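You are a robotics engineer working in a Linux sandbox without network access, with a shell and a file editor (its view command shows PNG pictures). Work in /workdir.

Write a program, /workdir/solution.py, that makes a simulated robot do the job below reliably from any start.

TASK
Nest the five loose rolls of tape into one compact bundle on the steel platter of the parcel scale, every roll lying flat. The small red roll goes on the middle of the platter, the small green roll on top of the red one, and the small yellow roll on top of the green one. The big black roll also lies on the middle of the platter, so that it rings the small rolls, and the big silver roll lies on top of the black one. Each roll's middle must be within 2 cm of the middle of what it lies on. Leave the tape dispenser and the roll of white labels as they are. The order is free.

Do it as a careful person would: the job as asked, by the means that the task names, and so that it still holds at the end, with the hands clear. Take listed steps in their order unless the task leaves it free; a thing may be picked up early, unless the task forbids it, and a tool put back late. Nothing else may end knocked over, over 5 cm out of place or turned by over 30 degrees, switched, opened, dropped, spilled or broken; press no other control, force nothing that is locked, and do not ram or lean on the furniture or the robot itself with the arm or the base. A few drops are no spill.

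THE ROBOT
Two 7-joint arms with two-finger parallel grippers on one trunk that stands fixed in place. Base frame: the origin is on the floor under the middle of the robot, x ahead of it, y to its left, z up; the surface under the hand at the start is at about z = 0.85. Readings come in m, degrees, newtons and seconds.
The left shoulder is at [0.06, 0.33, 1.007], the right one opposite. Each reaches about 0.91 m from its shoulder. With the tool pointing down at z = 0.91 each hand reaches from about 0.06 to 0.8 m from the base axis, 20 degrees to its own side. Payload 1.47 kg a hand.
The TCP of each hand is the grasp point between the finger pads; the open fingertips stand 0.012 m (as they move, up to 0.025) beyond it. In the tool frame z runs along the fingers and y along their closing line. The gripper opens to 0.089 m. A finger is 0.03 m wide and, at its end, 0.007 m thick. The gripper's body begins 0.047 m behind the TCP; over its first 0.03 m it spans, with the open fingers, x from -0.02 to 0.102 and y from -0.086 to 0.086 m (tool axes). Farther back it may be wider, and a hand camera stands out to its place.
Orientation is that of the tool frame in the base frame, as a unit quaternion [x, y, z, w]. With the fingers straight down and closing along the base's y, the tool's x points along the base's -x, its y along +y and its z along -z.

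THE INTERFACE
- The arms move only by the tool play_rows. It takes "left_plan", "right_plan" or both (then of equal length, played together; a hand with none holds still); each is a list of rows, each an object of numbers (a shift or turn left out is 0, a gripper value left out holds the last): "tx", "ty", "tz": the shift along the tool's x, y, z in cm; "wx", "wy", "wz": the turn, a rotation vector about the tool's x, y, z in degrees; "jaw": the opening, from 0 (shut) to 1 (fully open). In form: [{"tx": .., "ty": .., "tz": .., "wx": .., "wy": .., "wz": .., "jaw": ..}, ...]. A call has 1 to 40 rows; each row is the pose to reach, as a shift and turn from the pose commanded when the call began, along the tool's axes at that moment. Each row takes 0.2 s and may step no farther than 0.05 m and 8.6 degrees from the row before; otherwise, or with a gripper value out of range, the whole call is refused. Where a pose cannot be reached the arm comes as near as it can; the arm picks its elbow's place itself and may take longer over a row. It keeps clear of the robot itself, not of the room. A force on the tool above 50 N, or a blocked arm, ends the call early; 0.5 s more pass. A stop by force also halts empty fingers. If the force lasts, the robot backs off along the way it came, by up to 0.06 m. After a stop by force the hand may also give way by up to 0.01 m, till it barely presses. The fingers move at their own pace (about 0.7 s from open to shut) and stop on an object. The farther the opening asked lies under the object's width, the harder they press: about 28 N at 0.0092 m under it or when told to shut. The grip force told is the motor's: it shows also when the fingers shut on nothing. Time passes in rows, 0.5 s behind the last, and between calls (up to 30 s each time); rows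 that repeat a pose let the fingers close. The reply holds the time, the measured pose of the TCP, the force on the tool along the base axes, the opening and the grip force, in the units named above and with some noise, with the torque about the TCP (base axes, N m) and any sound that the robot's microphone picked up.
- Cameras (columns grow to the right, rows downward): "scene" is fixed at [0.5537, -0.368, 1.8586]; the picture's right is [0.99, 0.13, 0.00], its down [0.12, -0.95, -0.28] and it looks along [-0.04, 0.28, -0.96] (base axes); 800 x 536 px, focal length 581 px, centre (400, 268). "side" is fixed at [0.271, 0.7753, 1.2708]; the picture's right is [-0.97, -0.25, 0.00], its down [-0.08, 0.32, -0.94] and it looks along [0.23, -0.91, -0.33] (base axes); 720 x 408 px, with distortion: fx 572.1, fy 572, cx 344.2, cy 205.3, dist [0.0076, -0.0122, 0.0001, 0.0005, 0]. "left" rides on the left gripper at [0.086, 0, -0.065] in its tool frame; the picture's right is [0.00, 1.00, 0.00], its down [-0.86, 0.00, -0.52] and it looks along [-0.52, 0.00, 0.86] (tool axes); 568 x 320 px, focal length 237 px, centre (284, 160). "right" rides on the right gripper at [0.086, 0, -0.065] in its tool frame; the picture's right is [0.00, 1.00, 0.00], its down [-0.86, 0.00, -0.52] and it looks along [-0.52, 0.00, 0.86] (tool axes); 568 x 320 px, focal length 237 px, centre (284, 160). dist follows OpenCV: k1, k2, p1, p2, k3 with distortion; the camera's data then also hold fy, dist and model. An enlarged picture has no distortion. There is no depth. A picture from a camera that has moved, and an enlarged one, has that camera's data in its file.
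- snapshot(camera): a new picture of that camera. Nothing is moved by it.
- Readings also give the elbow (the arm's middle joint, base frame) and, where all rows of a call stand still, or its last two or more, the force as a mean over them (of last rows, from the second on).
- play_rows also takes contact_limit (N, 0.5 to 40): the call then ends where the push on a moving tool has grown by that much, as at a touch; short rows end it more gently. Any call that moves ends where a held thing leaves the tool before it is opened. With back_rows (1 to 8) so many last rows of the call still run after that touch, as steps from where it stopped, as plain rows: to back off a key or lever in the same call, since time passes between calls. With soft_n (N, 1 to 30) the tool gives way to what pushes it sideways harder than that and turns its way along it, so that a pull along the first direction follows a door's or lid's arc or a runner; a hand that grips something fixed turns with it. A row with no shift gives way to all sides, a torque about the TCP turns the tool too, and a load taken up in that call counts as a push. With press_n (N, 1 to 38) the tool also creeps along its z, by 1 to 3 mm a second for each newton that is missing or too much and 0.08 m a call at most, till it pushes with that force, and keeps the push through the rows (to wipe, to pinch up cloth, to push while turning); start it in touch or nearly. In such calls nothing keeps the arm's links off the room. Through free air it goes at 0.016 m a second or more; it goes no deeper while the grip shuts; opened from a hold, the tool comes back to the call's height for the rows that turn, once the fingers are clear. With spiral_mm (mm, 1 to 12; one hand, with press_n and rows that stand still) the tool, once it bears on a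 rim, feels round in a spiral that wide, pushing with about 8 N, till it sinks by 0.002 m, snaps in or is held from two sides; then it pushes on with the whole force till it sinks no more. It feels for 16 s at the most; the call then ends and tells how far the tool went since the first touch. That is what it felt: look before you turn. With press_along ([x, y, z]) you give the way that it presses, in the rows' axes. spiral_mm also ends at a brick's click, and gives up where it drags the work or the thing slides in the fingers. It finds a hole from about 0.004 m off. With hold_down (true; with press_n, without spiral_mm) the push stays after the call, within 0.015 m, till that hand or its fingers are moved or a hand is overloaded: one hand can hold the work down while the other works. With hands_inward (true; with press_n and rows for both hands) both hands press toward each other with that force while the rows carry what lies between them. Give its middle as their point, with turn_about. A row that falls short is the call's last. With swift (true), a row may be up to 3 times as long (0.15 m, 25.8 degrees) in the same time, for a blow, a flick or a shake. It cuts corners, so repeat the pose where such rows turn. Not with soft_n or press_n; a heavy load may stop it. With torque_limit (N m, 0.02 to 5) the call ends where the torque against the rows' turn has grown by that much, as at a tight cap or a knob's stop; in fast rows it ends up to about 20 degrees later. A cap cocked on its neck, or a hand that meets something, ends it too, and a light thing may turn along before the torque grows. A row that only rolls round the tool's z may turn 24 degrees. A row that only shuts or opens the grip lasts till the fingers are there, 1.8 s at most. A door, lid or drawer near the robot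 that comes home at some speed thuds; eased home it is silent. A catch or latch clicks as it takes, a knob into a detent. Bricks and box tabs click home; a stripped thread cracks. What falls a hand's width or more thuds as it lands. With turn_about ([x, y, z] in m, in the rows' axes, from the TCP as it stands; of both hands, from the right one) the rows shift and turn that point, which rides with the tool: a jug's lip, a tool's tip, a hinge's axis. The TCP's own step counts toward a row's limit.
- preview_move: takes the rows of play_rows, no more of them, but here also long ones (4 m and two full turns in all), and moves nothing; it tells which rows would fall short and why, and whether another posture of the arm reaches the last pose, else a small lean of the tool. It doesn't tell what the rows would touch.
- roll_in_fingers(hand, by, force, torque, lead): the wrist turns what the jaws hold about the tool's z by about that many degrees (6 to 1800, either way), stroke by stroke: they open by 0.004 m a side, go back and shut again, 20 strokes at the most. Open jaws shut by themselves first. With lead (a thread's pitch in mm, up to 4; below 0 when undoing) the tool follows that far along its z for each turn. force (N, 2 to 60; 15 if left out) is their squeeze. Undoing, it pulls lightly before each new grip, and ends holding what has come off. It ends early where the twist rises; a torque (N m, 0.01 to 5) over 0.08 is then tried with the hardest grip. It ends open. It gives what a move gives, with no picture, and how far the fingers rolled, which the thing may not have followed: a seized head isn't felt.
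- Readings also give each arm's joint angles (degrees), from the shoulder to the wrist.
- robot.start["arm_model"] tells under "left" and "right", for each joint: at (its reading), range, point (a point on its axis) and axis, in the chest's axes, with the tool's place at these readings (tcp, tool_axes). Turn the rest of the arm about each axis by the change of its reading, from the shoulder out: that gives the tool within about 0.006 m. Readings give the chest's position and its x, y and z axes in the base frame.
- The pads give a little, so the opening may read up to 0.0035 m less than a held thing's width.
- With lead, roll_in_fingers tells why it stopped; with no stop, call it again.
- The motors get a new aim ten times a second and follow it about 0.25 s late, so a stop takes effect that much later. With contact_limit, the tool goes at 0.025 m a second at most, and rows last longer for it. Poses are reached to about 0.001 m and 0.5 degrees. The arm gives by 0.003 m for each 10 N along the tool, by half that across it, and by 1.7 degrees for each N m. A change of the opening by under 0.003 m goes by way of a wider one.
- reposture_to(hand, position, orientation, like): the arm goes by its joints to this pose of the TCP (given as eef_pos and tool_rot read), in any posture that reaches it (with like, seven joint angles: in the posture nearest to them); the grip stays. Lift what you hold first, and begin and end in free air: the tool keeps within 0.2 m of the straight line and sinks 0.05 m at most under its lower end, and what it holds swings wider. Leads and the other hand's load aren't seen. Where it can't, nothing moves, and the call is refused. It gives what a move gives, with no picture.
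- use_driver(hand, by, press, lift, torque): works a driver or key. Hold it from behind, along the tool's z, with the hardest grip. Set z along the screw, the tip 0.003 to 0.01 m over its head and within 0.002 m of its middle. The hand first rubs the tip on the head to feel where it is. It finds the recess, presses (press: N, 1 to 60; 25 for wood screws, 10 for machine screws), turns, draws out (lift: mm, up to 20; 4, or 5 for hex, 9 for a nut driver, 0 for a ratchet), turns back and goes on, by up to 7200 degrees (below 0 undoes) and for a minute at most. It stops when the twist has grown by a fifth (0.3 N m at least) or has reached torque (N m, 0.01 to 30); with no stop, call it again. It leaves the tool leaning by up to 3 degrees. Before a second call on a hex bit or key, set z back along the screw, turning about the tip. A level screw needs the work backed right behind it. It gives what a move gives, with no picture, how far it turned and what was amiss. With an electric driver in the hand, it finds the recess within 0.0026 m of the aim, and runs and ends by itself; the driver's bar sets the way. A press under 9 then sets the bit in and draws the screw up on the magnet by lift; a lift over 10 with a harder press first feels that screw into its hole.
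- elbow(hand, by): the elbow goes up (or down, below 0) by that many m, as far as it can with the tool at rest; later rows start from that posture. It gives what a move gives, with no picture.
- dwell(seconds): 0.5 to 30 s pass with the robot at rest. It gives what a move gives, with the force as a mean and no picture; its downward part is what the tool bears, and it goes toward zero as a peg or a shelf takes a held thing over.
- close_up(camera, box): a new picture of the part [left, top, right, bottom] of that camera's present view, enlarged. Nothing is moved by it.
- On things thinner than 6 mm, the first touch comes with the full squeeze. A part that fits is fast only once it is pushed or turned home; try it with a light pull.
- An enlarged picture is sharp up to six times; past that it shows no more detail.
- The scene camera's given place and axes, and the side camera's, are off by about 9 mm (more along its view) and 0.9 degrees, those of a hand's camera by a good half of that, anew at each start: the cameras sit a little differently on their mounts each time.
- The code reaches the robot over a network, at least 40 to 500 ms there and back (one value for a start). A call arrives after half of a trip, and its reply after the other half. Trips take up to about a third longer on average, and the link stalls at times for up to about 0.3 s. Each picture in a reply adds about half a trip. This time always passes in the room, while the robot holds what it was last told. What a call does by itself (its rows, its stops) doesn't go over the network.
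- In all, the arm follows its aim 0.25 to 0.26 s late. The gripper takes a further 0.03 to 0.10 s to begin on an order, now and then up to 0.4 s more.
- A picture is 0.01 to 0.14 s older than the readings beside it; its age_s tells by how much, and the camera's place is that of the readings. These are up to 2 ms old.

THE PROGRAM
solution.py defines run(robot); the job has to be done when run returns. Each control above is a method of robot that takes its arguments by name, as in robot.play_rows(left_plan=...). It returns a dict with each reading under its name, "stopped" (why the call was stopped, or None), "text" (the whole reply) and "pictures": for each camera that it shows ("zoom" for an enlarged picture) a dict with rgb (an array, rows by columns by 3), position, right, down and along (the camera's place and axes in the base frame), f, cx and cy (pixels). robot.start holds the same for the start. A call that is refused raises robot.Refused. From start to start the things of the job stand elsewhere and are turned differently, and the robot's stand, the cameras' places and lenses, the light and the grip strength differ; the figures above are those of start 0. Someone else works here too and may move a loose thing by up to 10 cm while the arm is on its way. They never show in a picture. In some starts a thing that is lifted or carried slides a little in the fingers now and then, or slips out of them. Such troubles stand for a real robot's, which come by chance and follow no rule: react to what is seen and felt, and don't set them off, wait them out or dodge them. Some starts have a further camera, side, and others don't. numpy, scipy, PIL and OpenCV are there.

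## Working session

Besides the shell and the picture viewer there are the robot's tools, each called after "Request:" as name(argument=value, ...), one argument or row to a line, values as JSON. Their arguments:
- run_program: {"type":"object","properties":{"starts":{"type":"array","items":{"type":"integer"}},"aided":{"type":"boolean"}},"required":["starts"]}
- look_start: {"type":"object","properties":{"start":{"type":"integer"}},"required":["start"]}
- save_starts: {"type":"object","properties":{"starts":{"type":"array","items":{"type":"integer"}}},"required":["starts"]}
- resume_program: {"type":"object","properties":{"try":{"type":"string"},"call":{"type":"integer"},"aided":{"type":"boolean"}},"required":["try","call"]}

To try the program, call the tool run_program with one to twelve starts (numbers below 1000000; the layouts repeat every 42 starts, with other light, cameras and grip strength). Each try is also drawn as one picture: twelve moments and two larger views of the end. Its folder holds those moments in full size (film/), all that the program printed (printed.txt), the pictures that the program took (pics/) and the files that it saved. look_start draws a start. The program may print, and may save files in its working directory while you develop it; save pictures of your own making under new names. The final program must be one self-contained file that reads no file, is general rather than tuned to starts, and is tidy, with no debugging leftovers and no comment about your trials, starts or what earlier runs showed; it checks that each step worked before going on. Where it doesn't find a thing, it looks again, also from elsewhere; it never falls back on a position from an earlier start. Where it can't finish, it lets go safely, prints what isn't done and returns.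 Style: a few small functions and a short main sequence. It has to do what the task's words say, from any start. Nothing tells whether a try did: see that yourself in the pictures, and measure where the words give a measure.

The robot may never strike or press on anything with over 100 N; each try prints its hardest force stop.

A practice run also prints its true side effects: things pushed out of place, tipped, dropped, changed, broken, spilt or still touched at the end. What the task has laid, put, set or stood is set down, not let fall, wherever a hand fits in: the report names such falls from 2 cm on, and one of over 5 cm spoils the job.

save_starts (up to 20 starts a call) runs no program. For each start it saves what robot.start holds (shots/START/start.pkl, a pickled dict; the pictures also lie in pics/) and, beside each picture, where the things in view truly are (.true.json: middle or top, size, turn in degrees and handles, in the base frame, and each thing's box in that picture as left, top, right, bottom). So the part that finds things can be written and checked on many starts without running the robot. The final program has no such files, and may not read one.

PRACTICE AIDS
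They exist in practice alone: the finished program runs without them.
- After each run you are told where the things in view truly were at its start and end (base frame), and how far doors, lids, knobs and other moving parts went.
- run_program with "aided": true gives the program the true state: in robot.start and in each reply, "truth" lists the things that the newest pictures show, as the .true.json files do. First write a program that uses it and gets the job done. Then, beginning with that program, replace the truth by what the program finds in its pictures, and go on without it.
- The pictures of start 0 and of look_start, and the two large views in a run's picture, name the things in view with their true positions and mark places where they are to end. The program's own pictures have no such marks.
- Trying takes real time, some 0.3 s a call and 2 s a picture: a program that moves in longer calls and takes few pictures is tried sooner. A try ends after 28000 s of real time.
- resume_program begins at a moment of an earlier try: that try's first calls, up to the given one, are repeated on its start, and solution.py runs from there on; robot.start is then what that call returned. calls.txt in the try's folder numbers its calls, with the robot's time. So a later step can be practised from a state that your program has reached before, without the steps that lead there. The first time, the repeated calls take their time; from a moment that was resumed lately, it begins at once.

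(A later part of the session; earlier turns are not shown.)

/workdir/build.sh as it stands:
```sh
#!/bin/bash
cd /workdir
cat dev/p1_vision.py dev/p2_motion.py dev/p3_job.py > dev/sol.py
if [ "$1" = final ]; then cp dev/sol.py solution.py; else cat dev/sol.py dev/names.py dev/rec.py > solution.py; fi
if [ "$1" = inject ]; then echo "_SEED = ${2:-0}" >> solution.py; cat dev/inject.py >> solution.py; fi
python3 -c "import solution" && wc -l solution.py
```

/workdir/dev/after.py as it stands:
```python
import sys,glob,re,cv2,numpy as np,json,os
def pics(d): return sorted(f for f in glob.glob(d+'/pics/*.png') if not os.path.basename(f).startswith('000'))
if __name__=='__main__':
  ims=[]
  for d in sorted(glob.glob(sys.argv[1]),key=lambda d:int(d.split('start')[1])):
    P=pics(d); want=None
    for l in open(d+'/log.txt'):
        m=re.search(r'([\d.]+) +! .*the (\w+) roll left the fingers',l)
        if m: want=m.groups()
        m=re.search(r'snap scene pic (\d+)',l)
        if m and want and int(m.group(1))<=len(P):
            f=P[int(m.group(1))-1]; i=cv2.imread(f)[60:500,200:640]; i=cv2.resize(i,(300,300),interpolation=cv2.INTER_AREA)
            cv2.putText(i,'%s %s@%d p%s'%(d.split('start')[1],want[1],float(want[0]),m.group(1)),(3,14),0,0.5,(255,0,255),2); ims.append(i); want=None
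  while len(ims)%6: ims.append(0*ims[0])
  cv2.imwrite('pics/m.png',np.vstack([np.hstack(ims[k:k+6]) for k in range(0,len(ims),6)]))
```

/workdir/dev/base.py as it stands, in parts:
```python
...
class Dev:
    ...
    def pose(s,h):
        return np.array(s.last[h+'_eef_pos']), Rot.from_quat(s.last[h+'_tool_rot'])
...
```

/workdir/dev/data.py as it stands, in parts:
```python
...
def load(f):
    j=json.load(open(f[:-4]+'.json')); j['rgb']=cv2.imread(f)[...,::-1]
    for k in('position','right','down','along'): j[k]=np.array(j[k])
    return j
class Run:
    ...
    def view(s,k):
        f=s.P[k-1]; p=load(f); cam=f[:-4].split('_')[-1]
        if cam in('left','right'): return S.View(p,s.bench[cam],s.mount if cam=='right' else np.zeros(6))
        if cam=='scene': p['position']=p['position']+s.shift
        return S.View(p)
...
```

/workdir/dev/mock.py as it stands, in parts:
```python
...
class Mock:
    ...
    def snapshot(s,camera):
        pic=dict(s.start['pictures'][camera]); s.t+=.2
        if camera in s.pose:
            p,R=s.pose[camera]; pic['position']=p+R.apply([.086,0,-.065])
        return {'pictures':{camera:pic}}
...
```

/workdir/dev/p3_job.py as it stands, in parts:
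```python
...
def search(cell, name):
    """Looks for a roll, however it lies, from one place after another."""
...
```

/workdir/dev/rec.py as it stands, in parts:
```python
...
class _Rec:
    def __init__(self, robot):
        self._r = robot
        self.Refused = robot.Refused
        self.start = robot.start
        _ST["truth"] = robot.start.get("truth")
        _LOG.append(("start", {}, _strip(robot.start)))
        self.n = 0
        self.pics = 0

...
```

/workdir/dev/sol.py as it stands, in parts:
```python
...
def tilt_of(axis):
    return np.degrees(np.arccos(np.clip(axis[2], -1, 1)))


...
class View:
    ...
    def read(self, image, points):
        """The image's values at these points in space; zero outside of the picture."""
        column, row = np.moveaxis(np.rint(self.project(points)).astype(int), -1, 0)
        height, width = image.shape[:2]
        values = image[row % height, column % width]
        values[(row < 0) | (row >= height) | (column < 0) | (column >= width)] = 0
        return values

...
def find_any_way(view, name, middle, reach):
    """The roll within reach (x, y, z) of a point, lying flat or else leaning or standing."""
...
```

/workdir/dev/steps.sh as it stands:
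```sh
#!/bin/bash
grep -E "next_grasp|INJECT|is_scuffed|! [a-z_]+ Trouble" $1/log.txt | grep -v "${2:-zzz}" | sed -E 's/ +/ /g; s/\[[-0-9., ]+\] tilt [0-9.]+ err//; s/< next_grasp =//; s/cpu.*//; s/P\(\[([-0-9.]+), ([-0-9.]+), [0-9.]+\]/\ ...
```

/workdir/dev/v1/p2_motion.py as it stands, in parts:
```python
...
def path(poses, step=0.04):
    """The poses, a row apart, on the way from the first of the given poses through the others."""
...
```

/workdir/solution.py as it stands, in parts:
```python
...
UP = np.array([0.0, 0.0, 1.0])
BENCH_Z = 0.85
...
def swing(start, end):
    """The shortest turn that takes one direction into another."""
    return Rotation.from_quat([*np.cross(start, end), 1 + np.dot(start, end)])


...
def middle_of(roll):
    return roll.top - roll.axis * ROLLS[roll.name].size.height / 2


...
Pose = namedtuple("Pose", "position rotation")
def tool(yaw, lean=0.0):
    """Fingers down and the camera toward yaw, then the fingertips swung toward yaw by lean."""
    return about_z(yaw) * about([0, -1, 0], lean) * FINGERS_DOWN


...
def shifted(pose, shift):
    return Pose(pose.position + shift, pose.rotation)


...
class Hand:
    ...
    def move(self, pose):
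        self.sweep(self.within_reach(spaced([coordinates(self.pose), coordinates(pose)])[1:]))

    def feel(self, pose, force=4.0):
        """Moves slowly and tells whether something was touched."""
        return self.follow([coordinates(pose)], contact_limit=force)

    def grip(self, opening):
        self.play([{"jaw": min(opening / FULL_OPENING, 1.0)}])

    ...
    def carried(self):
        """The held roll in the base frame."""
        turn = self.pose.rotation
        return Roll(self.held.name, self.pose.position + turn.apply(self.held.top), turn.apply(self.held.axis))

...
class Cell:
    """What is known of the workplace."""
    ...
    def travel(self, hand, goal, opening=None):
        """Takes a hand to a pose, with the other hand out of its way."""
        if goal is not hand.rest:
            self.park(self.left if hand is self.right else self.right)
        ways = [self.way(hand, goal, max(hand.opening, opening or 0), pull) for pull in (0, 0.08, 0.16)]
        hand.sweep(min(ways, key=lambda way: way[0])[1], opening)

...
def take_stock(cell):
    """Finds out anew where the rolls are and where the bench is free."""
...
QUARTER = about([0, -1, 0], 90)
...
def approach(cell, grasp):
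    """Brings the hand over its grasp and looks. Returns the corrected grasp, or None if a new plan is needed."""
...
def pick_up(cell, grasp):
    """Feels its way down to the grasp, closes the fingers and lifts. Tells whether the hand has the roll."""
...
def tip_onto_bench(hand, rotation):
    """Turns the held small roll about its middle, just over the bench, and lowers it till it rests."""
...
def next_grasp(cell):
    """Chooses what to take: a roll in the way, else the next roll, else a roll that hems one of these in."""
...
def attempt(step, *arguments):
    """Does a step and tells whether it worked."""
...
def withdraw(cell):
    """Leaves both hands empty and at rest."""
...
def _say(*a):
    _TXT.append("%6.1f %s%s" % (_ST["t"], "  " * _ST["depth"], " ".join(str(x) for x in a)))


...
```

```bash
cd /workdir; dev/steps.sh runs/017_start126 | head -16; grep -h "next_grasp" runs/017*/log.txt | grep -E "ttilt (7|8|9)[0-9]" | cut -c1-200; dev/steps.sh runs/017_start128 | sed -n 6,22p
```

```text
 21.5  (right, red( [5.3, 1.7, 0.5] ttilt 0), 0.4087 -0.2543 lean 12 yaw -0), add_to_bundle)  [True]
 39.9  (right, red( [14.1, -79.3, 0.5] ttilt 0), 0.4046 -0.2543 lean 12 yaw -0), add_to_bundle)  [True]
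 42.7  (right, red( [-0.1, 0.9, 0.5] ttilt 0), 0.3902 -0.1748 lean 12 yaw -30), add_to_bundle)  [True]
 56.1 INJECT drop red [-0.169 0.076 0.046]
 57.5 ! add_to_bundle Trouble the red roll left the fingers (injected)
 62.9  (right, red( [5.2, 0.9, 0.5] ttilt 180), 0.4157 -0.1901 lean 12 yaw -0), add_to_bundle)  [False]
 72.2  (left, red( [0.7, 1.2, 0.5] ttilt 180), 0.404 -0.1918 lean 0 yaw -160), set_aside)  [False]
 83.1  (left, red( [-5.5, -8.7, 0.5] ttilt 180), 0.3978 -0.2017 lean 0 yaw -160), set_aside)  [False]
 103.4  (right, red( [-5.4, -8.3, 0.5] ttilt 180), 0.4719 -0.0227 lean 57 yaw 20), turn_over) 
 114.7  (right, red( [0.2, 1.9, 0.5] ttilt 180), 0.4776 -0.0125 lean 57 yaw 20), turn_over) 
 125.8 ! turn_over Trouble the red roll left the fingers
 133.6  (right, red( [4.8, -0.6, 0.5] ttilt 180), 0.492 -0.0103 lean 12 yaw -30), add_to_bundle)  [False]
 140.9  (right, red( [1.4, 1.1, 0.5] ttilt 180), 0.4808 -0.0103 lean 57 yaw 20), turn_over) 
 178.0  (right, red( [0.9, 2.6, 0.5] ttilt 0), 0.4861 -0.0037 lean 12 yaw 30), add_to_bundle)  [True]
 199.2  (right, green( [3.6, 0.4, 0.5] ttilt 0), 0.5816 -0.0721 lean 12 yaw 90), add_to_bundle)  [True]
 458.4 < next_grasp  = (right, yellow([0.5612, -0.005, 0.884] tilt 37.7 err [19.1, -20.8, -4.5] ttilt 90), P([0.5587, 0.0021, 0.8932] lean 42 yaw 8), set_aside) cpu 3.6
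 471.2 < next_grasp  = (right, yellow([0.5413, 0.0198, 0.8811] tilt 89.7 err [-1.0, 0.3, 0.0] ttilt 90), P([0.5379, 0.0321, 0.888] lean 54 yaw 76), set_aside) cpu 0.3
 68.8 INJECT drop green [-0.043 0. 0.066]
 70.2 ! add_to_bundle Trouble the green roll left the fingers (injected)
 86.3  (right, green( [-0.4, 0.5, -0.3] ttilt 25), 0.6139 -0.1742 lean 25 yaw -0), set_aside) 
 127.3  (right, green( [-1.1, -13.0, 0.5] ttilt 0), 0.5003 0.0556 lean 12 yaw -70), add_to_bundle)  [True]
 134.6  (right, green( [-0.4, 0.5, 0.5] ttilt 0), 0.5011 0.0692 lean 12 yaw -70), add_to_bundle)  [True]
 156.0  (right, black( [-0.8, -13.1, -0.0] ttilt 0), 0.5861 0.0259 lean 0 yaw -90), add_to_bundle) 
 159.7  (right, black( [-0.6, 0.5, 0.0] ttilt 0), 0.587 0.0315 lean 0 yaw -80), add_to_bundle) 
 169.9 ! add_to_bundle Trouble the black roll left the fingers
 188.6  (right, black( [-0.3, -12.9, -0.0] ttilt 0), 0.5846 0.0261 lean 0 yaw -90), add_to_bundle) 
 194.5  (right, black( [-0.4, 0.6, 0.0] ttilt 0), 0.5852 0.0316 lean 0 yaw -80), add_to_bundle) 
 205.8 ! add_to_bundle Trouble the black roll left the fingers
 222.8  (right, black( [-1.3, -13.2, 0.0] ttilt 0), 0.5826 0.0258 lean 0 yaw -90), add_to_bundle) 
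 228.7  (right, black( [-1.3, 0.4, -0.0] ttilt 0), 0.5833 0.0314 lean 0 yaw -80), add_to_bundle) 
 240.9 INJECT drop black [-0.006 0.152 0.074]
 242.3 ! add_to_bundle Trouble the black roll left the fingers (injected)
 268.0  (right, black( [139.4, -347.4, -4.2] ttilt 48), 0.805 -0.3914 lean 47 yaw 2), set_aside) 
 282.8 ! approach Trouble the black roll is not where it was
```

```bash
cd /workdir && grep -A6 "INJECT" runs/014_start126/log.txt | cut -c1-150 | head -12; ./build.sh
```

```text
  39.7   INJECT drop red [-0.171  0.015  0.046]
  41.2   #22 play_rows right 3  P([0.4385, -0.2575, 0.9636] lean 12 yaw 0) w 0.0778 F [0.1, 1.1, -0.1] J [-40, -37, 47, 143, 31, 54, -13] ez 1.26  
  41.2 ! add_to_bundle Trouble the red roll left the fingers (injected)
  41.2 > withdraw 
  42.1   #23 reposture_to left 0  P([0.24, 0.4996, 1.1] lean 0 yaw -0) w 0.0887 F [-0.1, 0.1, 0.2] J [-41, -44, -2, 132, -1, 93, -42] ez 1.26  
  45.4   #24 play_rows right 13  P([0.2405, -0.5002, 1.0996] lean 0 yaw -0) w 0.0778 F [-0.1, -0.5, 0.1] J [-49, -44, 3, 132, 2, 93, -46] ez 1.25  
  46.5   #25 reposture_to right 0  P([0.24, -0.5004, 1.0999] lean 0 yaw -0) w 0.0778 F [-0.5, -0.5, 0.3] J [-41, -44, -2, 132, -1, 93, -42] ez 1.25  
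1270 solution.py
```

```bash
cd /workdir && python3 - <<'E'
s=open('dev/rec.py').read()
s=s.replace('''        self.start = robot.start
''','''        self.start = robot.start
        if "scene" not in (self.start.get("pictures") or {}):
            self.start = dict(self.start, pictures={c: robot.snapshot(camera=c)["pictures"][c] for c in ("scene", "left", "right")})
''')
open('dev/rec.py','w').write(s)
E
./build.sh
```

```text
1272 solution.py
```

Request:
resume_program(
  try="014_start126",
  call=25,
  aided=true,
)

```text
start 126: the program ran to its end; ended at 374 s after 207 calls; force stops 0; side effects: none; picture: runs/018_start126/film.png
truly, at the start (base frame, m): insulating tape middle [0.402, -0.256, 0.859], turned 118.0 degrees; parcel scale platter top [0.61, -0.27, 0.908], turned -90.0 degrees; insulating tape middle [0.578, -0.074, 0.859], turned -50.0 degrees; duct tape middle [0.877, -0.026, 0.874], turned 142.0 degrees; insulating tape middle [0.375, 0.035, 0.859], turned 48.0 degrees; duct tape middle [0.726, 0.259, 0.874], turned 130.0 degrees; parcel scale pan middle [0.61, -0.27, 0.904], slid to -0.0 (shut -0.002, open 0.012); tape dispenser middle [0.41, 0.4, 0.886], turned -80.0 degrees; parcel scale power switch middle [0.767, -0.2, 1.025], turned to 90.0 degrees (shut 0.0, open 90.0)
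truly, at the end (base frame, m): insulating tape middle [0.607, -0.27, 0.917], turned 169.0 degrees; parcel scale platter top [0.61, -0.27, 0.908], turned -90.0 degrees; insulating tape middle [0.608, -0.267, 0.936], turned -49.0 degrees; duct tape middle [0.606, -0.269, 0.932], turned 169.0 degrees; insulating tape middle [0.607, -0.267, 0.955], turned 47.0 degrees; duct tape middle [0.606, -0.269, 0.98], turned 120.0 degrees; drive hub middle [0.39, 0.55, 0.869], turned 90.0 degrees; tape dispenser middle [0.41, 0.4, 0.886], turned -80.0 degrees; water strainer middle [0.38, 0.68, 0.882], turned 90.0 degrees; label printer print button middle [0.624, 0.628, 0.922], slid to -0.0 (shut 0.0, open 0.004)
truly, parts that move: parcel scale pan slides from -2 (shut) to 12 (open) mm: -0 at the start, -0 to 0.4 on the way, 0.4 at the end; parcel scale power switch turns from 0 (shut) to 90 (open) degrees: 90 at the start, 90 to 90 on the way, 90 at the end; label printer print button slides from 0 (shut) to 4 (open) mm: -0 at the start, -0 to -0 on the way, -0 at the end; parcel scale tare button slides from 0 (shut) to 4 (open) mm: -0 at the start, -0 to -0 on the way, -0 at the end; packing bench middle drawer slides from 0 (shut) to 382 (open) mm: 0 at the start, 0 to 0 on the way, 0 at the end
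the black roll left the fingers
All five rolls are nested on the platter.
sim 373.5 cpu 31.5
```

```bash
cd /workdir && dev/steps.sh runs/018_start126 | head -8; awk '$1>60 && $1<125' runs/018_start126/log.txt | cut -c1-170 | sed -E 's/ J \[[^]]*\] ez [0-9.]+//' | grep -v "snap\|spot_on" | head -48
```

```text
 95.6  (left, red( [-0.2, 0.1, 1.1] ttilt 57), 0.4223 -0.255 lean 56 yaw -60), set_aside) 
 121.6  (left, red( [39.5, -39.9, 22.3] ttilt 0), 0.4307 -0.2557 lean 58 yaw -60), set_aside)  [True]
 123.0  (right, red( [8.8, 0.7, 0.5] ttilt 0), 0.4142 -0.2113 lean 12 yaw -0), add_to_bundle)  [True]
 155.8  (right, green( [3.6, -9.5, 0.5] ttilt 0), 0.5816 -0.0849 lean 12 yaw -90), add_to_bundle)  [True]
 178.9  (right, black( [-0.3, -9.0, 0.0] ttilt 0), 0.8485 -0.0002 lean 50 yaw 30), set_aside) 
 186.1  (right, black( [0.9, 1.2, -0.0] ttilt 0), 0.8496 0.01 lean 50 yaw 30), set_aside) 
 206.3  (right, black( [0.7, 1.5, 0.0] ttilt 0), 0.6518 -0.0194 lean 0 yaw 30), add_to_bundle) 
  61.0     #8 play_rows right 11  P([0.5103, -0.2701, 1.0995] lean 14 yaw -0) w 0.0885 F [-0.7, -0.6, -0.6]  
  61.0     < fit_platter  = ([0.6099, -0.2686, 0.0084], [-0.0043, 0.002, 0.0021, 0.0137, -0.0149, 0.0122], 0.5944) cpu 0.3
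  61.0   < measure_platter  = None cpu 0.9
  64.9   #10 play_rows right 13  P([0.2395, -0.4992, 1.0985] lean 0 yaw -0) w 0.0885 F [0.4, -0.7, -0.5]  
  71.5   #12 play_rows right 13  P([0.539, -0.3086, 1.1048] lean 14 yaw -70) w 0.0885 F [-0.2, 0.0, -0.4]  
  71.5   < find_any_way red = None cpu 1.5
  71.5   < find_by_platter red = None cpu 1.5
  78.0   #14 play_rows right 20  P([0.5402, -0.2284, 1.1082] lean 14 yaw 70) w 0.0885 F [-0.4, -0.7, -0.2]  
  78.0   < find_any_way red = None cpu 2.4
  78.0   < find_by_platter red = None cpu 2.4
  84.4   #16 play_rows right 11  P([0.5116, -0.2677, 1.0986] lean 14 yaw 0) w 0.0885 F [-0.1, 0.5, 1.6]  
  84.4   < find_any_way red = None cpu 1.6
  84.4   < find_by_platter red = None cpu 1.6
  84.4   < map_bench  = None cpu 0.1
  84.4 < take_stock  = None cpu 9.2
  84.4 > search  red
  89.8   #18 play_rows right 13  P([0.2389, -0.5006, 1.0999] lean 0 yaw -0) w 0.0885 F [0.4, 0.3, -0.1]  
  89.8   < find_any_way red = None cpu 2.1
  95.6   #20 play_rows right 11  P([0.4212, -0.297, 1.1684] lean 20 yaw -0) w 0.0885 F [0.3, 1.2, 0.7]  
  95.6   < find_any_way red = red([0.4258, -0.2494, 0.8777] tilt 56.3 err [-1.3, 1.0, -7.6] ttilt 57) cpu 2.8
  95.6 < search  = red([0.427, -0.2503, 0.8863] tilt 56.3 err [-0.2, 0.1, 1.1] ttilt 57) cpu 6.0
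  95.6 < next_grasp  = (left, red([0.427, -0.2503, 0.8863] tilt 56.3 err [-0.2, 0.1, 1.1] ttilt 57), P([0.4223, -0.255, 0.8932] lean 56 yaw -60), set_aside) cpu 6.2
  95.6 > approach  (left, red([0.427, -0.2503, 0.8863] tilt 56.3 err [-0.2, 0.1, 1.1] ttilt 57), P([0.4223, -0.255, 0.8932] lean 56 yaw -60), set_aside)
 102.2   #22 play_rows right 11  P([0.2392, -0.5024, 1.1006] lean 0 yaw 0) w 0.0885 F [-0.3, -1.3, -0.9]  
 108.4   #23 play_rows left 20  P([0.3522, -0.0555, 0.9953] lean 42 yaw -44) w 0.0841 F [-0.7, 0.0, -0.1]  
 110.6   #24 play_rows left 8  P([0.3863, -0.2423, 0.9581] lean 55 yaw -59) w 0.0841 F [-0.1, -1.2, 0.3]  
 110.6   < find_near  = red([0.4313, -0.2544, 0.895] tilt 57.5 err [4.2, -4.1, 9.9] ttilt 57) cpu 0.1
 110.6 < approach  = (left, red([0.4355, -0.2512, 0.8864] tilt 57.5 err [8.5, -0.9, 1.3] ttilt 57), P([0.4308, -0.2558, 0.8933] lean 56 yaw -60), set_aside) cpu 0.4
 110.6 > pick_up  (left, red([0.4355, -0.2512, 0.8864] tilt 57.5 err [8.5, -0.9, 1.3] ttilt 57), P([0.4308, -0.2558, 0.8933] lean 56 yaw -60), set_aside)
 112.6   #26 play_rows left 6 cl P([0.3856, -0.2429, 0.9572] lean 55 yaw -59) w 0.0841 F [-0.1, -0.7, -0.6]  
 116.7   #27 play_rows left 7 cl P([0.4269, -0.2551, 0.8969] lean 56 yaw -60) w 0.0841 F [-0.4, 0.1, 1.4]  
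 117.6   #28 play_rows left 1 cl P([0.4309, -0.2558, 0.8933] lean 56 yaw -60) w 0.0848 F [-1.7, -0.1, 3.6]  
 119.3   #29 play_rows left 1  P([0.4318, -0.2551, 0.8925] lean 56 yaw -60) w 0.0 F [-0.3, 0.1, -0.2]  
 120.7   #30 play_rows left 1  P([0.4316, -0.2554, 0.8932] lean 56 yaw -60) w 0.084 F [-0.8, 0.0, 2.1]  
 121.6   #31 play_rows left 1  P([0.4181, -0.254, 0.9009] lean 56 yaw -60) w 0.0836 F [-0.6, -0.4, 0.4]  
 121.6 < pick_up  = False cpu 0.0
 121.6 < next_grasp  = (left, red([0.4355, -0.2512, 0.8864] tilt 57.5 err [39.5, -39.9, 22.3] ttilt 0), P([0.4307, -0.2557, 0.8932] lean 58 yaw -60), set_aside) cpu 0.1
 121.6 > approach  (left, red([0.4355, -0.2512, 0.8864] tilt 57.5 err [39.5, -39.9, 22.3] ttilt 0), P([0.4307, -0.2557, 0.8932] lean 58 yaw -60), set_aside)
 123.0   #32 play_rows left 3  P([0.4025, -0.2532, 0.95] lean 57 yaw -60) w 0.084 F [0.4, 0.5, -0.1]  
 123.0   < find_near  = red([0.4127, -0.2114, 0.8692] tilt 0.1 err [8.7, 0.6, 0.7] ttilt 0) cpu 0.2
 123.0   < is_scuffed  = True cpu 0.0
 123.0 < approach  = None cpu 0.3
 123.0 < next_grasp  = (right, red([0.4128, -0.2113, 0.869] tilt 0.0 err [8.8, 0.7, 0.5] ttilt 0), P([0.4142, -0.2113, 0.8791] lean 12 yaw -0), add_to_bundle) cpu 0.0
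 123.0 > approach  (right, red([0.4128, -0.2113, 0.869] tilt 0.0 err [8.8, 0.7, 0.5] ttilt 0), P([0.4142, -0.2113, 0.8791] lean 12 yaw -0), add_to_bundle)
```

```bash
cd /workdir && cat > dev/stand.py <<'E'

# ---- DEV ONLY: stands the red roll on its edge beside the scale before the job
_job = _run


def _run(robot):
    cell = Cell(robot)
    for hand in cell.hands:
        attempt(hand.unwind)
    rng = np.random.default_rng(int(robot.start["pictures"]["scene"]["rgb"][::7, ::7].astype(int).sum()) + _SEED)
    take_stock(cell)
    cell.right.lost.add("red")
    state = {}

    def half(cell, hand):
        leaning = swing(hand.carried().axis, UP) * hand.pose.rotation
        tip_onto_bench(hand, leaning * QUARTER)
        roll, hand.held = hand.carried(), None
        hand.grip(0.084)
        hand.move(shifted(hand.pose, 0.08 * UP))
        state["roll"] = roll
    keep = globals()["turn_over"], globals()["is_scuffed"]
    globals()["turn_over"], globals()["is_scuffed"] = half, lambda *a: False
    half.__name__ = "half"
    for _ in range(10):
        cell.scuffs["red"] = [True, False]
        try:
            grasp = approach(cell, next_grasp(cell))
            if grasp and pick_up(cell, grasp):
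                grasp.step(cell, grasp.hand)
        except Trouble as t:
            print("prelude", t)
            withdraw(cell); take_stock(cell)
        if state:
            break
    globals()["turn_over"], globals()["is_scuffed"] = keep
    withdraw(cell)
    roll, hand = state["roll"], cell.right
    heading = np.degrees(np.arctan2(roll.axis[1], roll.axis[0]))
    yaw = (heading + 180) % 180 - 90
    mid = np.array([*middle_of(roll)[:2], BENCH_Z + 0.057])
    cell.travel(hand, Pose(mid + 0.06 * UP, tool(yaw)), 0.06)
    hand.feel(Pose(mid, tool(yaw)))
    hand.grip(0.0)
    front = rng.random() < 0.6
    gap = rng.uniform(0.03, 0.06)
    goal = cell.middle + (np.array([-0.15 - gap, rng.uniform(-0.05, 0.1), 0]) if front else np.array([rng.uniform(-0.13, -0.07), 0.15 + gap, 0]))
    goal[2] = mid[2]
    turn = tool((80 if front else 0) + rng.uniform(-15, 15))
    hand.move(Pose(mid + 0.11 * UP, tool(yaw)))
    hand.move(Pose(goal + 0.11 * UP, turn))
    hand.move(Pose(goal + 0.01 * UP, turn))
    hand.feel(Pose(goal - 0.003 * UP, turn), 2)
    hand.grip(0.03)
    hand.move(Pose(goal + 0.1 * UP, turn))
    withdraw(cell)
    _say("INJECT stood red", np.round(goal, 3), front)
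    global ORDER
    ORDER = ["red"]
    _job(robot)
E
cat >> build.sh <<'E'
if [ "$1" = stand ]; then echo "_SEED = ${2:-0}" >> solution.py; cat dev/stand.py >> solution.py; python3 -c "import solution"; fi
E
./build.sh stand 1
```

```text
1272 solution.py
```

Request:
run_program(
  starts=[0,3,7,12,15,18],
  aided=true,
)

```text
start 0: the program ran to its end; ended at 215 s after 123 calls; force stops 0; side effects: none; picture: runs/019_start0/film.png
truly, at the start (base frame, m): insulating tape middle [0.402, -0.256, 0.859], turned 118.0 degrees; parcel scale platter top [0.61, -0.27, 0.908], turned -90.0 degrees; insulating tape middle [0.578, -0.074, 0.859], turned -50.0 degrees; duct tape middle [0.877, -0.026, 0.874], turned 142.0 degrees; insulating tape middle [0.375, 0.035, 0.859], turned 48.0 degrees; duct tape middle [0.726, 0.259, 0.874], turned 130.0 degrees; parcel scale pan middle [0.61, -0.27, 0.904], slid to -0.0 (shut -0.002, open 0.012); tape dispenser middle [0.41, 0.4, 0.886], turned -80.0 degrees; parcel scale power switch middle [0.767, -0.2, 1.025], turned to 90.0 degrees (shut 0.0, open 90.0)
truly, at the end (base frame, m): insulating tape middle [0.61, -0.269, 0.917], turned 97.0 degrees; parcel scale platter top [0.61, -0.27, 0.908], turned -90.0 degrees; insulating tape middle [0.578, -0.074, 0.859], turned -50.0 degrees; duct tape middle [0.877, -0.026, 0.874], turned 142.0 degrees; insulating tape middle [0.375, 0.035, 0.859], turned 48.0 degrees; duct tape middle [0.726, 0.259, 0.874], turned 130.0 degrees; tape dispenser middle [0.41, 0.4, 0.886], turned -80.0 degrees
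truly, parts that move: parcel scale pan slides from -2 (shut) to 12 (open) mm: -0 at the start, -0 to 0.1 on the way, 0 at the end; parcel scale power switch turns from 0 (shut) to 90 (open) degrees: 90 at the start, 90 to 90 on the way, 90 at the end; parcel scale tare button slides from 0 (shut) to 4 (open) mm: -0 at the start, -0 to -0 on the way, -0 at the end; packing bench middle drawer slides from 0 (shut) to 382 (open) mm: 0 at the start, 0 to 0 on the way, 0 at the end
All five rolls are nested on the platter.
sim 214.6 cpu 16.8

start 3: the program ran to its end; ended at 280 s after 127 calls; force stops 0; side effects: none; picture: runs/019_start3/film.png
truly, at the start (base frame, m): insulating tape middle [0.461, -0.075, 0.859], turned 125.0 degrees; parcel scale platter top [0.66, -0.22, 0.908], turned -90.0 degrees; insulating tape middle [0.494, 0.096, 0.859], turned 123.0 degrees; duct tape middle [0.8, 0.179, 0.874], turned -60.0 degrees; insulating tape middle [0.605, 0.355, 0.859], turned -131.0 degrees; duct tape middle [0.796, 0.358, 0.874], turned -114.0 degrees; tape dispenser middle [0.46, 0.45, 0.886], turned -80.0 degrees; parcel scale pan middle [0.66, -0.22, 0.904], slid to -0.0 (shut -0.002, open 0.012); drive hub middle [0.44, 0.6, 0.869], turned 90.0 degrees
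truly, at the end (base frame, m): insulating tape middle [0.66, -0.222, 0.917], turned 113.0 degrees; parcel scale platter top [0.66, -0.22, 0.908], turned -90.0 degrees; insulating tape middle [0.494, 0.096, 0.859], turned 123.0 degrees; duct tape middle [0.8, 0.179, 0.874], turned -60.0 degrees; insulating tape middle [0.605, 0.355, 0.859], turned -131.0 degrees; duct tape middle [0.796, 0.358, 0.874], turned -114.0 degrees; tape dispenser middle [0.46, 0.45, 0.886], turned -80.0 degrees; drive hub middle [0.44, 0.6, 0.869], turned 90.0 degrees; water strainer middle [0.43, 0.73, 0.882], turned 90.0 degrees
truly, parts that move: parcel scale pan slides from -2 (shut) to 12 (open) mm: -0 at the start, -0 to 0.1 on the way, 0 at the end; parcel scale tare button slides from 0 (shut) to 4 (open) mm: -0 at the start, -0 to -0 on the way, -0 at the end; parcel scale power switch turns from 0 (shut) to 90 (open) degrees: 90 at the start, 90 to 90 on the way, 90 at the end; packing bench top drawer slides from 0 (shut) to 382 (open) mm: 0 at the start, 0 to 0 on the way, 0 at the end
All five rolls are nested on the platter.
sim 279.8 cpu 24.2

start 7: the program ran to its end; ended at 571 s after 281 calls; force stops 0; side effects: insulating tape tipped; picture: runs/019_start7/film.png
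truly, at the start (base frame, m): insulating tape middle [0.557, -0.012, 0.859], turned -26.0 degrees; parcel scale platter top [0.61, -0.27, 0.908], turned -90.0 degrees; insulating tape middle [0.34, 0.174, 0.859], turned 104.0 degrees; duct tape middle [0.756, 0.035, 0.874], turned -90.0 degrees; insulating tape middle [0.508, 0.078, 0.859], turned -172.0 degrees; duct tape middle [0.579, 0.351, 0.874], turned 33.0 degrees; tape dispenser middle [0.41, 0.4, 0.886], turned -80.0 degrees; parcel scale pan middle [0.61, -0.27, 0.904], slid to -0.0 (shut -0.002, open 0.012); parcel scale power switch middle [0.767, -0.2, 1.025], turned to 90.0 degrees (shut 0.0, open 90.0)
truly, at the end (base frame, m): insulating tape middle [0.425, -0.24, 0.88], turned 71.0 degrees; parcel scale platter top [0.61, -0.27, 0.908], turned -90.0 degrees; insulating tape middle [0.34, 0.174, 0.859], turned 104.0 degrees; duct tape middle [0.756, 0.035, 0.874], turned -90.0 degrees; insulating tape middle [0.508, 0.078, 0.859], turned -172.0 degrees; duct tape middle [0.579, 0.351, 0.874], turned 33.0 degrees; drive hub middle [0.39, 0.55, 0.869], turned 90.0 degrees; tape dispenser middle [0.41, 0.4, 0.886], turned -80.0 degrees; water strainer middle [0.38, 0.68, 0.882], turned 90.0 degrees
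truly, parts that move: parcel scale pan slides from -2 (shut) to 12 (open) mm: -0 at the start, -0 to -0 on the way, -0 at the end; parcel scale power switch turns from 0 (shut) to 90 (open) degrees: 90 at the start, 90 to 90 on the way, 90 at the end; label printer print button slides from 0 (shut) to 4 (open) mm: -0 at the start, -0 to -0 on the way, -0 at the end; parcel scale tare button slides from 0 (shut) to 4 (open) mm: -0 at the start, -0 to -0 on the way, -0 at the end; packing bench top drawer slides from 0 (shut) to 382 (open) mm: 0 at the start, 0 to 0 on the way, 0 at the end
the red roll is not where it was
the red roll is not where it was
the red roll is not where it was
the red roll is not where it was
the red roll is not where it was
the red roll is not where it was
the red roll is not where it was
the red roll is not where it was
the red roll is not where it was
the red roll is not where it was
the red roll is not where it was
the red roll is not where it was
the red roll is not where it was
the red roll is not where it was
the red roll is not where it was
the red roll is not where it was
Not done. Not in place: red
sim 571.4 cpu 50.3

start 12: the program ran to its end; ended at 273 s after 129 calls; force stops 0; side effects: insulating tape tipped; picture: runs/019_start12/film.png
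truly, at the start (base frame, m): insulating tape middle [0.514, -0.162, 0.859], turned -98.0 degrees; parcel scale platter top [0.71, -0.22, 0.908], turned -90.0 degrees; insulating tape middle [0.659, 0.167, 0.859], turned -21.0 degrees; duct tape middle [0.816, 0.042, 0.874], turned -146.0 degrees; insulating tape middle [0.45, 0.198, 0.859], turned -166.0 degrees; duct tape middle [0.823, 0.322, 0.874], turned -153.0 degrees; parcel scale pan middle [0.71, -0.22, 0.904], slid to -0.0 (shut -0.002, open 0.012); tape dispenser middle [0.51, 0.45, 0.886], turned -80.0 degrees
truly, at the end (base frame, m): insulating tape middle [0.711, -0.22, 0.917], turned 61.0 degrees; parcel scale platter top [0.71, -0.22, 0.908], turned -90.0 degrees; insulating tape middle [0.659, 0.167, 0.859], turned -21.0 degrees; duct tape middle [0.816, 0.042, 0.874], turned -146.0 degrees; insulating tape middle [0.45, 0.198, 0.859], turned -166.0 degrees; duct tape middle [0.823, 0.322, 0.874], turned -153.0 degrees; drive hub middle [0.49, 0.6, 0.869], turned 90.0 degrees; tape dispenser middle [0.51, 0.45, 0.886], turned -80.0 degrees
truly, parts that move: parcel scale pan slides from -2 (shut) to 12 (open) mm: -0 at the start, -0 to 0.1 on the way, 0 at the end; parcel scale tare button slides from 0 (shut) to 4 (open) mm: -0 at the start, -0 to -0 on the way, -0 at the end; parcel scale power switch turns from 0 (shut) to 90 (open) degrees: 90 at the start, 90 to 90 on the way, 90 at the end; packing bench top drawer slides from 0 (shut) to 382 (open) mm: 0 at the start, 0 to 0 on the way, 0 at the end; packing bench middle drawer slides from 0 (shut) to 382 (open) mm: 0 at the start, 0 to 0 on the way, 0 at the end
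All five rolls are nested on the platter.
sim 272.9 cpu 28.6

start 15: the program ran to its end; ended at 185 s after 117 calls; force stops 0; side effects: none; picture: runs/019_start15/film.png
truly, at the start (base frame, m): insulating tape middle [0.406, 0.347, 0.859], turned -11.0 degrees; parcel scale platter top [0.66, -0.17, 0.908], turned -90.0 degrees; insulating tape middle [0.443, 0.26, 0.859], turned -176.0 degrees; duct tape middle [0.798, 0.053, 0.874], turned -65.0 degrees; insulating tape middle [0.526, 0.362, 0.859], turned -16.0 degrees; duct tape middle [0.751, 0.53, 0.874], turned 28.0 degrees; tape dispenser middle [0.46, 0.5, 0.886], turned -80.0 degrees; parcel scale pan middle [0.66, -0.17, 0.904], slid to -0.0 (shut -0.002, open 0.012); drive hub middle [0.44, 0.65, 0.869], turned 90.0 degrees
truly, at the end (base frame, m): insulating tape middle [0.661, -0.174, 0.917], turned 45.0 degrees; parcel scale platter top [0.66, -0.17, 0.908], turned -90.0 degrees; insulating tape middle [0.443, 0.26, 0.859], turned -176.0 degrees; duct tape middle [0.798, 0.053, 0.874], turned -65.0 degrees; insulating tape middle [0.526, 0.362, 0.859], turned -16.0 degrees; duct tape middle [0.751, 0.53, 0.874], turned 28.0 degrees; tape dispenser middle [0.46, 0.5, 0.886], turned -80.0 degrees; drive hub middle [0.44, 0.65, 0.869], turned 90.0 degrees; water strainer middle [0.43, 0.78, 0.882], turned 90.0 degrees; carton middle [0.56, -0.75, 0.915], turned -87.0 degrees
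truly, parts that move: parcel scale pan slides from -2 (shut) to 12 (open) mm: -0 at the start, -0 to 0.1 on the way, 0 at the end; parcel scale tare button slides from 0 (shut) to 4 (open) mm: -0 at the start, -0 to -0 on the way, -0 at the end; parcel scale power switch turns from 0 (shut) to 90 (open) degrees: 90 at the start, 90 to 90 on the way, 90 at the end; packing bench top drawer slides from 0 (shut) to 382 (open) mm: 0 at the start, 0 to 0 on the way, 0 at the end
All five rolls are nested on the platter.
sim 184.5 cpu 12.9

start 18: the program ran to its end; ended at 195 s after 102 calls; force stops 0; side effects: insulating tape tipped; picture: runs/019_start18/film.png
truly, at the start (base frame, m): insulating tape middle [0.567, 0.14, 0.859], turned 57.0 degrees; parcel scale platter top [0.66, -0.22, 0.908], turned -90.0 degrees; insulating tape middle [0.395, 0.031, 0.859], turned -101.0 degrees; duct tape middle [0.884, -0.003, 0.874], turned 171.0 degrees; insulating tape middle [0.567, -0.025, 0.859], turned 39.0 degrees; duct tape middle [0.806, 0.369, 0.874], turned 47.0 degrees; tape dispenser middle [0.46, 0.45, 0.886], turned -80.0 degrees; parcel scale pan middle [0.66, -0.22, 0.904], slid to -0.0 (shut -0.002, open 0.012)
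truly, at the end (base frame, m): 
truly, parts that move: parcel scale pan slides from -2 (shut) to 12 (open) mm: -0 at the start, -0 to 0.1 on the way, 0.1 at the end; parcel scale tare button slides from 0 (shut) to 4 (open) mm: -0 at the start, -0 to -0 on the way, -0 at the end; parcel scale power switch turns from 0 (shut) to 90 (open) degrees: 90 at the start, 90 to 90 on the way, 90 at the end; packing bench top drawer slides from 0 (shut) to 382 (open) mm: 0 at the start, 0 to 0 on the way, 0 at the end
All five rolls are nested on the platter.
sim 195.2 cpu 9.4
```

```bash
cd /workdir; for s in 0 3 12 15 18; do echo "== $s"; dev/steps.sh runs/019_start$s | sed -n '/INJECT/,$p' | head -9; done; echo == 7; sed -n '/INJECT/,$p' runs/019_start7/log.txt | cut -c1-200 | sed -E 's/ J \[[^]]*\] ez [0-9.]+//' | grep -v "spot_on\|reposture" | sed -n 14,34p
```

```text
== 0
 106.4 INJECT stood red [ 0.516 -0.077 0.907] False
 128.1  (right, red( [-0.6, 5.2, 1.0] ttilt 90), 0.4916 -0.0572 lean 45 yaw 80), set_aside) 
 139.5  (left, red( [0.5, 0.2, 0.0] ttilt 90), 0.4909 -0.0869 lean 38 yaw -96), set_aside) 
 170.3  (right, red( [1.1, 2.4, 0.5] ttilt 0), 0.4715 -0.0248 lean 12 yaw -10), add_to_bundle)  [True]
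== 3
 135.3 INJECT stood red [ 0.569 -0.028 0.907] False
 181.9  (right, red( [-0.4, -14.2, -7.1] ttilt 90), 0.5657 -0.0301 lean 28 yaw 80), set_aside) 
 194.9  (right, red( [-0.3, 0.7, 1.1] ttilt 90), 0.5616 -0.0114 lean 18 yaw 98), set_aside) 
 228.2  (right, red( [0.9, -0.0, 0.5] ttilt 0), 0.5701 0.0184 lean 12 yaw 80), add_to_bundle)  [True]
== 12
 124.7 INJECT stood red [ 0.617 -0.018 0.907] False
 169.2  (left, red( [1.6, -12.0, -7.8] ttilt 90), 0.5962 -0.0254 lean 17 yaw 90), set_aside) 
 187.8  (right, red( [0.8, 3.3, 0.0] ttilt 90), 0.5908 -0.0043 lean 19 yaw 104), set_aside) 
 227.2  (right, red( [0.1, 2.1, 0.5] ttilt 180), 0.5882 0.021 lean 12 yaw 40), add_to_bundle)  [False]
== 15
 101.5 INJECT stood red [ 0.47 -0.071 0.907] True
 124.2  (right, red( [-1.2, 2.7, 0.0] ttilt 90), 0.4779 -0.091 lean 30 yaw -9), set_aside) 
 148.0  (right, red( [-1.5, 2.3, 0.5] ttilt 0), 0.4407 0.04 lean 12 yaw 30), add_to_bundle)  [True]
== 18
 124.4 INJECT stood red [ 0.56 -0.013 0.907] False
 145.4  (right, red( [-3.1, 10.2, -18.5] ttilt 180), 0.5502 -0.0102 lean 12 yaw -80), add_to_bundle)  [False]
 152.5  (right, red( [0.1, -0.5, 0.1] ttilt 180), 0.5531 -0.021 lean 12 yaw -90), add_to_bundle)  [False]
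== 7
 126.8   #71 play_rows right 13  P([0.24, -0.5002, 1.1] lean 0 yaw 0) w 0.0886 F [0.0, -0.4, 0.2]  
 126.8   #72 snap scene pic 16
 131.2   #73 play_rows right 13  P([0.539, -0.309, 1.1088] lean 14 yaw -70) w 0.0886 F [0.0, 0.4, 0.2]  
 131.2   #74 snap right pic 17
 131.2   < find_any_way red = red([0.43, -0.2407, 0.8758] tilt 37.9 err [10.8, -0.3, -11.7] ttilt 90) cpu 2.8
 131.2   < find_by_platter red = red([0.4332, -0.2443, 0.884] tilt 37.9 err [14.0, -3.9, -3.5] ttilt 90) cpu 2.8
 131.2   < map_bench  = None cpu 0.1
 131.2 < take_stock  = None cpu 4.2
 131.2 < next_grasp  = (left, red([0.4332, -0.2443, 0.884] tilt 37.9 err [14.0, -3.9, -3.5] ttilt 90), P([0.4242, -0.2433, 0.8917] lean 57 yaw -34), set_aside) cpu 0.1
 131.2 > approach  (left, red([0.4332, -0.2443, 0.884] tilt 37.9 err [14.0, -3.9, -3.5] ttilt 90), P([0.4242, -0.2433, 0.8917] lean 57 yaw -34), set_aside)
 138.3   #75 play_rows right 13  P([0.2409, -0.4986, 1.0994] lean 0 yaw -0) w 0.0886 F [0.2, 0.5, 0.2]  
 143.8   #76 play_rows left 20  P([0.3618, -0.0733, 0.9955] lean 44 yaw -27) w 0.0838 F [0.0, -0.2, -0.1]  
 146.1   #77 play_rows left 7  P([0.4008, -0.2458, 0.9594] lean 58 yaw -34) w 0.0838 F [-0.8, 0.8, -0.1]  
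 146.1   #78 snap left pic 18
 146.1   < find_near  = None cpu 0.2
 147.4   #79 play_rows left 2  P([0.4009, -0.2453, 1.0303] lean 58 yaw -35) w 0.0838 F [0.2, 0.1, -0.3]  
 147.4   #80 snap left pic 19
 147.4   < find_any_way red = None cpu 1.0
 147.4 ! approach Trouble the red roll is not where it was
 147.4 > withdraw 
 153.1   #81 play_rows left 20  P([0.2837, 0.3, 1.0827] lean 16 yaw -9) w 0.0838 F [-0.1, 0.8, -0.7]  
```

```bash
cd /workdir && cat dev/data.py; ls runs/019_start7/pics | sed -n 1,50p | tr '\n' ' '; sed -n 1,40p dev/tilts.py
```

```text
"""dataset of (picture, found roll, truth error, true tilt) from logs of tries"""
import sys,glob,re,json,cv2,numpy as np,os
sys.path.insert(0,'/workdir'); sys.path.insert(0,'/workdir/dev')
from after import pics
import solution as S
def load(f):
    j=json.load(open(f[:-4]+'.json')); j['rgb']=cv2.imread(f)[...,::-1]
    for k in('position','right','down','along'): j[k]=np.array(j[k])
    return j
class Run:
    def __init__(s,d):
        s.d=d; s.P=pics(d); s.L=open(d+'/log.txt').read().split('\n')
        s.bench={c:S.View(load(d+'/pics/000_%s.json'%c[:99]).copy() if 0 else load(d+'/pics/000_%s.png'%c)).bench for c in('left','right')}
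        s.mount=np.zeros(6); s.shift=np.zeros(3); rough=None
        for l in s.L:
            if '< spot_platter' in l and rough is None: rough=eval(re.search(r'\[.*?\]',l).group(0))
            if '< fit_platter' in l:
                a=re.findall(r'\[.*?\]',l); s.place=np.array(eval(a[0])); s.mount=np.array(eval(a[1])); s.shift=np.r_[(s.place-rough)[:2],0]; break
    def view(s,k):
        f=s.P[k-1]; p=load(f); cam=f[:-4].split('_')[-1]
        if cam in('left','right'): return S.View(p,s.bench[cam],s.mount if cam=='right' else np.zeros(6))
        if cam=='scene': p['position']=p['position']+s.shift
        return S.View(p)
    def finds(s):
        k=None; ctx=''
        for l in s.L:
            m=re.search(r'snap (\w+) pic (\d+)',l)
            if m: k=int(m.group(2)); cam=m.group(1)
            m=re.search(r'> (\w+)',l)
            if m: ctx=m.group(1)
            m=re.search(r'< (find_near|find_any_way|spot_on_bench).*= (\w+)\((\[.*?\]) tilt ([\d.]+) err (\[.*?\]) ttilt (\d+)',l)
            if m and k<=len(s.P): yield dict(k=k,cam=cam,ctx=ctx,how=m.group(1),name=m.group(2),top=np.array(eval(m.group(3))),tilt=float(m.group(4)),err=np.array(eval(m.group(5))),ttilt=int(m.group(6)))
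000_left.json 000_left.png 000_right.json 000_right.png 000_scene.json 000_scene.png 000_side.json 000_side.png 004_scene.json 004_scene.png 006_right.json 006_right.png 009_right.json 009_right.png 011_right.json 011_right.png 014_scene.json 014_scene.png 018_left.json 018_left.png 025_left.json 025_left.png 029_left.json 029_left.png 036_left.json 036_left.png 042_right.json 042_right.png 049_right.json 049_right.png 080_scene.json 080_scene.png 082_right.json 082_right.png 085_right.json 085_right.png 087_right.json 087_right.png 090_scene.json 090_scene.png 092_right.json 092_right.png 098_left.json 098_left.png 100_left.json 100_left.png 106_scene.json 106_scene.png 108_right.json 108_right.png import sys,glob,pickle,numpy as np
for d in sorted(glob.glob(sys.argv[1]),key=lambda d:int(d.split('start')[1])):
    L=pickle.load(open(d+'/log.pkl','rb')); last=None; 
    T=[(r.get('t'),r['truth']) for n,k,r in L if isinstance(r,dict) and r.get('truth')]
    print(d, 'end:',[(t['name'][:4],round(t['centre'][2],3),t['tilt']) for t in T[-1][1] if 'tape' in t['name'] and 'disp' not in t['name']])
    s=[]
    for tt,tr in T:
        x=sorted((t['name'][:4],t['tilt']) for t in tr if 'tape' in t['name'] and 'disp' not in t['name'] and t['tilt']>40)
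        if x!=last and x: s.append((round(tt or 0),x))
        last=x if x else last
    print('    ',s[:8])
```

```bash
cd /workdir && cat > dev/t_tilted.py <<'E'
"""finds leaning or standing rolls in the platter views of earlier tries"""
import sys,glob,re,pickle,os,numpy as np,time
sys.path.insert(0,'/workdir/dev')
from data import *
if not os.path.exists('dev/tilted.pkl'):
    cases=[]
    for d in sorted(glob.glob('runs/0*')):
        if not os.path.exists(d+'/log.pkl') or d.split('/')[1][:3] in('015','016','018'): continue
        try: R=Run(d)
        except Exception as e: continue
        snaps=[r for n,k,r in pickle.load(open(d+'/log.pkl','rb')) if n=='snapshot']
        k=None; done=set()
        for i,l in enumerate(R.L):
            m=re.search(r'snap (\w+) pic (\d+)',l)
            if m: k=int(m[2]); cam=m[1]
            m=re.search(r'< find_by_platter (\w+)',l)
            if m and k<=len(R.P):
                big=m[1] in('black','silver')
                T=[t for t in snaps[k-1].get('truth',[]) if t['name']==('duct tape' if big else 'insulating tape') and 12<t['tilt']<168]
                if len(T)==1 and '(['in l:
                    e=re.search(r'ttilt (\d+)',l)
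                    if not 12<int(e[1])<168: continue
                elif len(T)!=1: continue
                key=(m[1],tuple(np.round(T[0]['centre'],2)),tuple(np.round(snaps[k-1]['right_eef_pos'],1)),tuple(np.round(snaps[k-1]['right_tool_rot'],0)))
                if key not in done: done.add(key); cases.append((d,k,m[1],T[0]['centre'],min(T[0]['tilt'],180-T[0]['tilt'])))
    pickle.dump(cases,open('dev/tilted.pkl','wb'))
cases=pickle.load(open('dev/tilted.pkl','rb')); runs={}; good=bad=none=0
for d,k,name,c,tilt in cases:
    R=runs.setdefault(d,None) or Run(d); runs[d]=R
    v=R.view(k); r=S.find_any_way(v,name,np.r_[R.place[:2],.948],(0.24,0.24,0.082))
    if r is None: none+=1; continue
    e=np.linalg.norm(S.middle_of(r)-c); t=S.tilt_of(r.axis); t=min(t,180-t)
    if e<0.012 and abs(t-tilt)<10: good+=1
    else: bad+=1; print(d,k,name,'true',tilt,'got %.0f'%t,'err %.0f'%(e*1000))
print('good',good,'bad',bad,'none',none)
E
time python3 dev/t_tilted.py
```

```text
Traceback (most recent call last):
  File "/workdir/dev/t_tilted.py", line 24, in <module>
    key=(m[1],tuple(np.round(T[0]['centre'],2)),tuple(np.round(snaps[k-1]['right_eef_pos'],1)),tuple(np.round(snaps[k-1]['right_tool_rot'],0)))
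                                                               ~~~~~~~~~~^^^^^^^^^^^^^^^^^
KeyError: 'right_eef_pos'

real	0m2.086s
user	0m1.655s
sys	0m0.325s
```

```bash
cd /workdir && sed -i "s/tuple(np.round(snaps\[k-1\]\['right_eef_pos'\],1)),tuple(np.round(snaps\[k-1\]\['right_tool_rot'\],0)))/tuple(np.round(snaps[k-1]['pictures'][cam]['position'],1)))/" dev/t_tilted.py && time python3 dev/t_tilted.py
```

```text
runs/008_start42 40 black true 40 got 65 err 45
runs/008_start47 54 silver true 35 got 9 err 13
runs/008_start47 60 silver true 40 got 14 err 15
runs/008_start50 13 green true 90 got 12 err 13
runs/019_start0 17 red true 90 got 15 err 19
runs/019_start12 19 red true 90 got 29 err 16
runs/019_start3 17 red true 90 got 18 err 6
runs/019_start3 19 red true 90 got 28 err 16
runs/019_start7 17 red true 90 got 38 err 16
runs/019_start7 29 red true 90 got 39 err 16
good 27 bad 10 none 39
real	5m32.378s
user	5m33.543s
sys	0m1.005s
```

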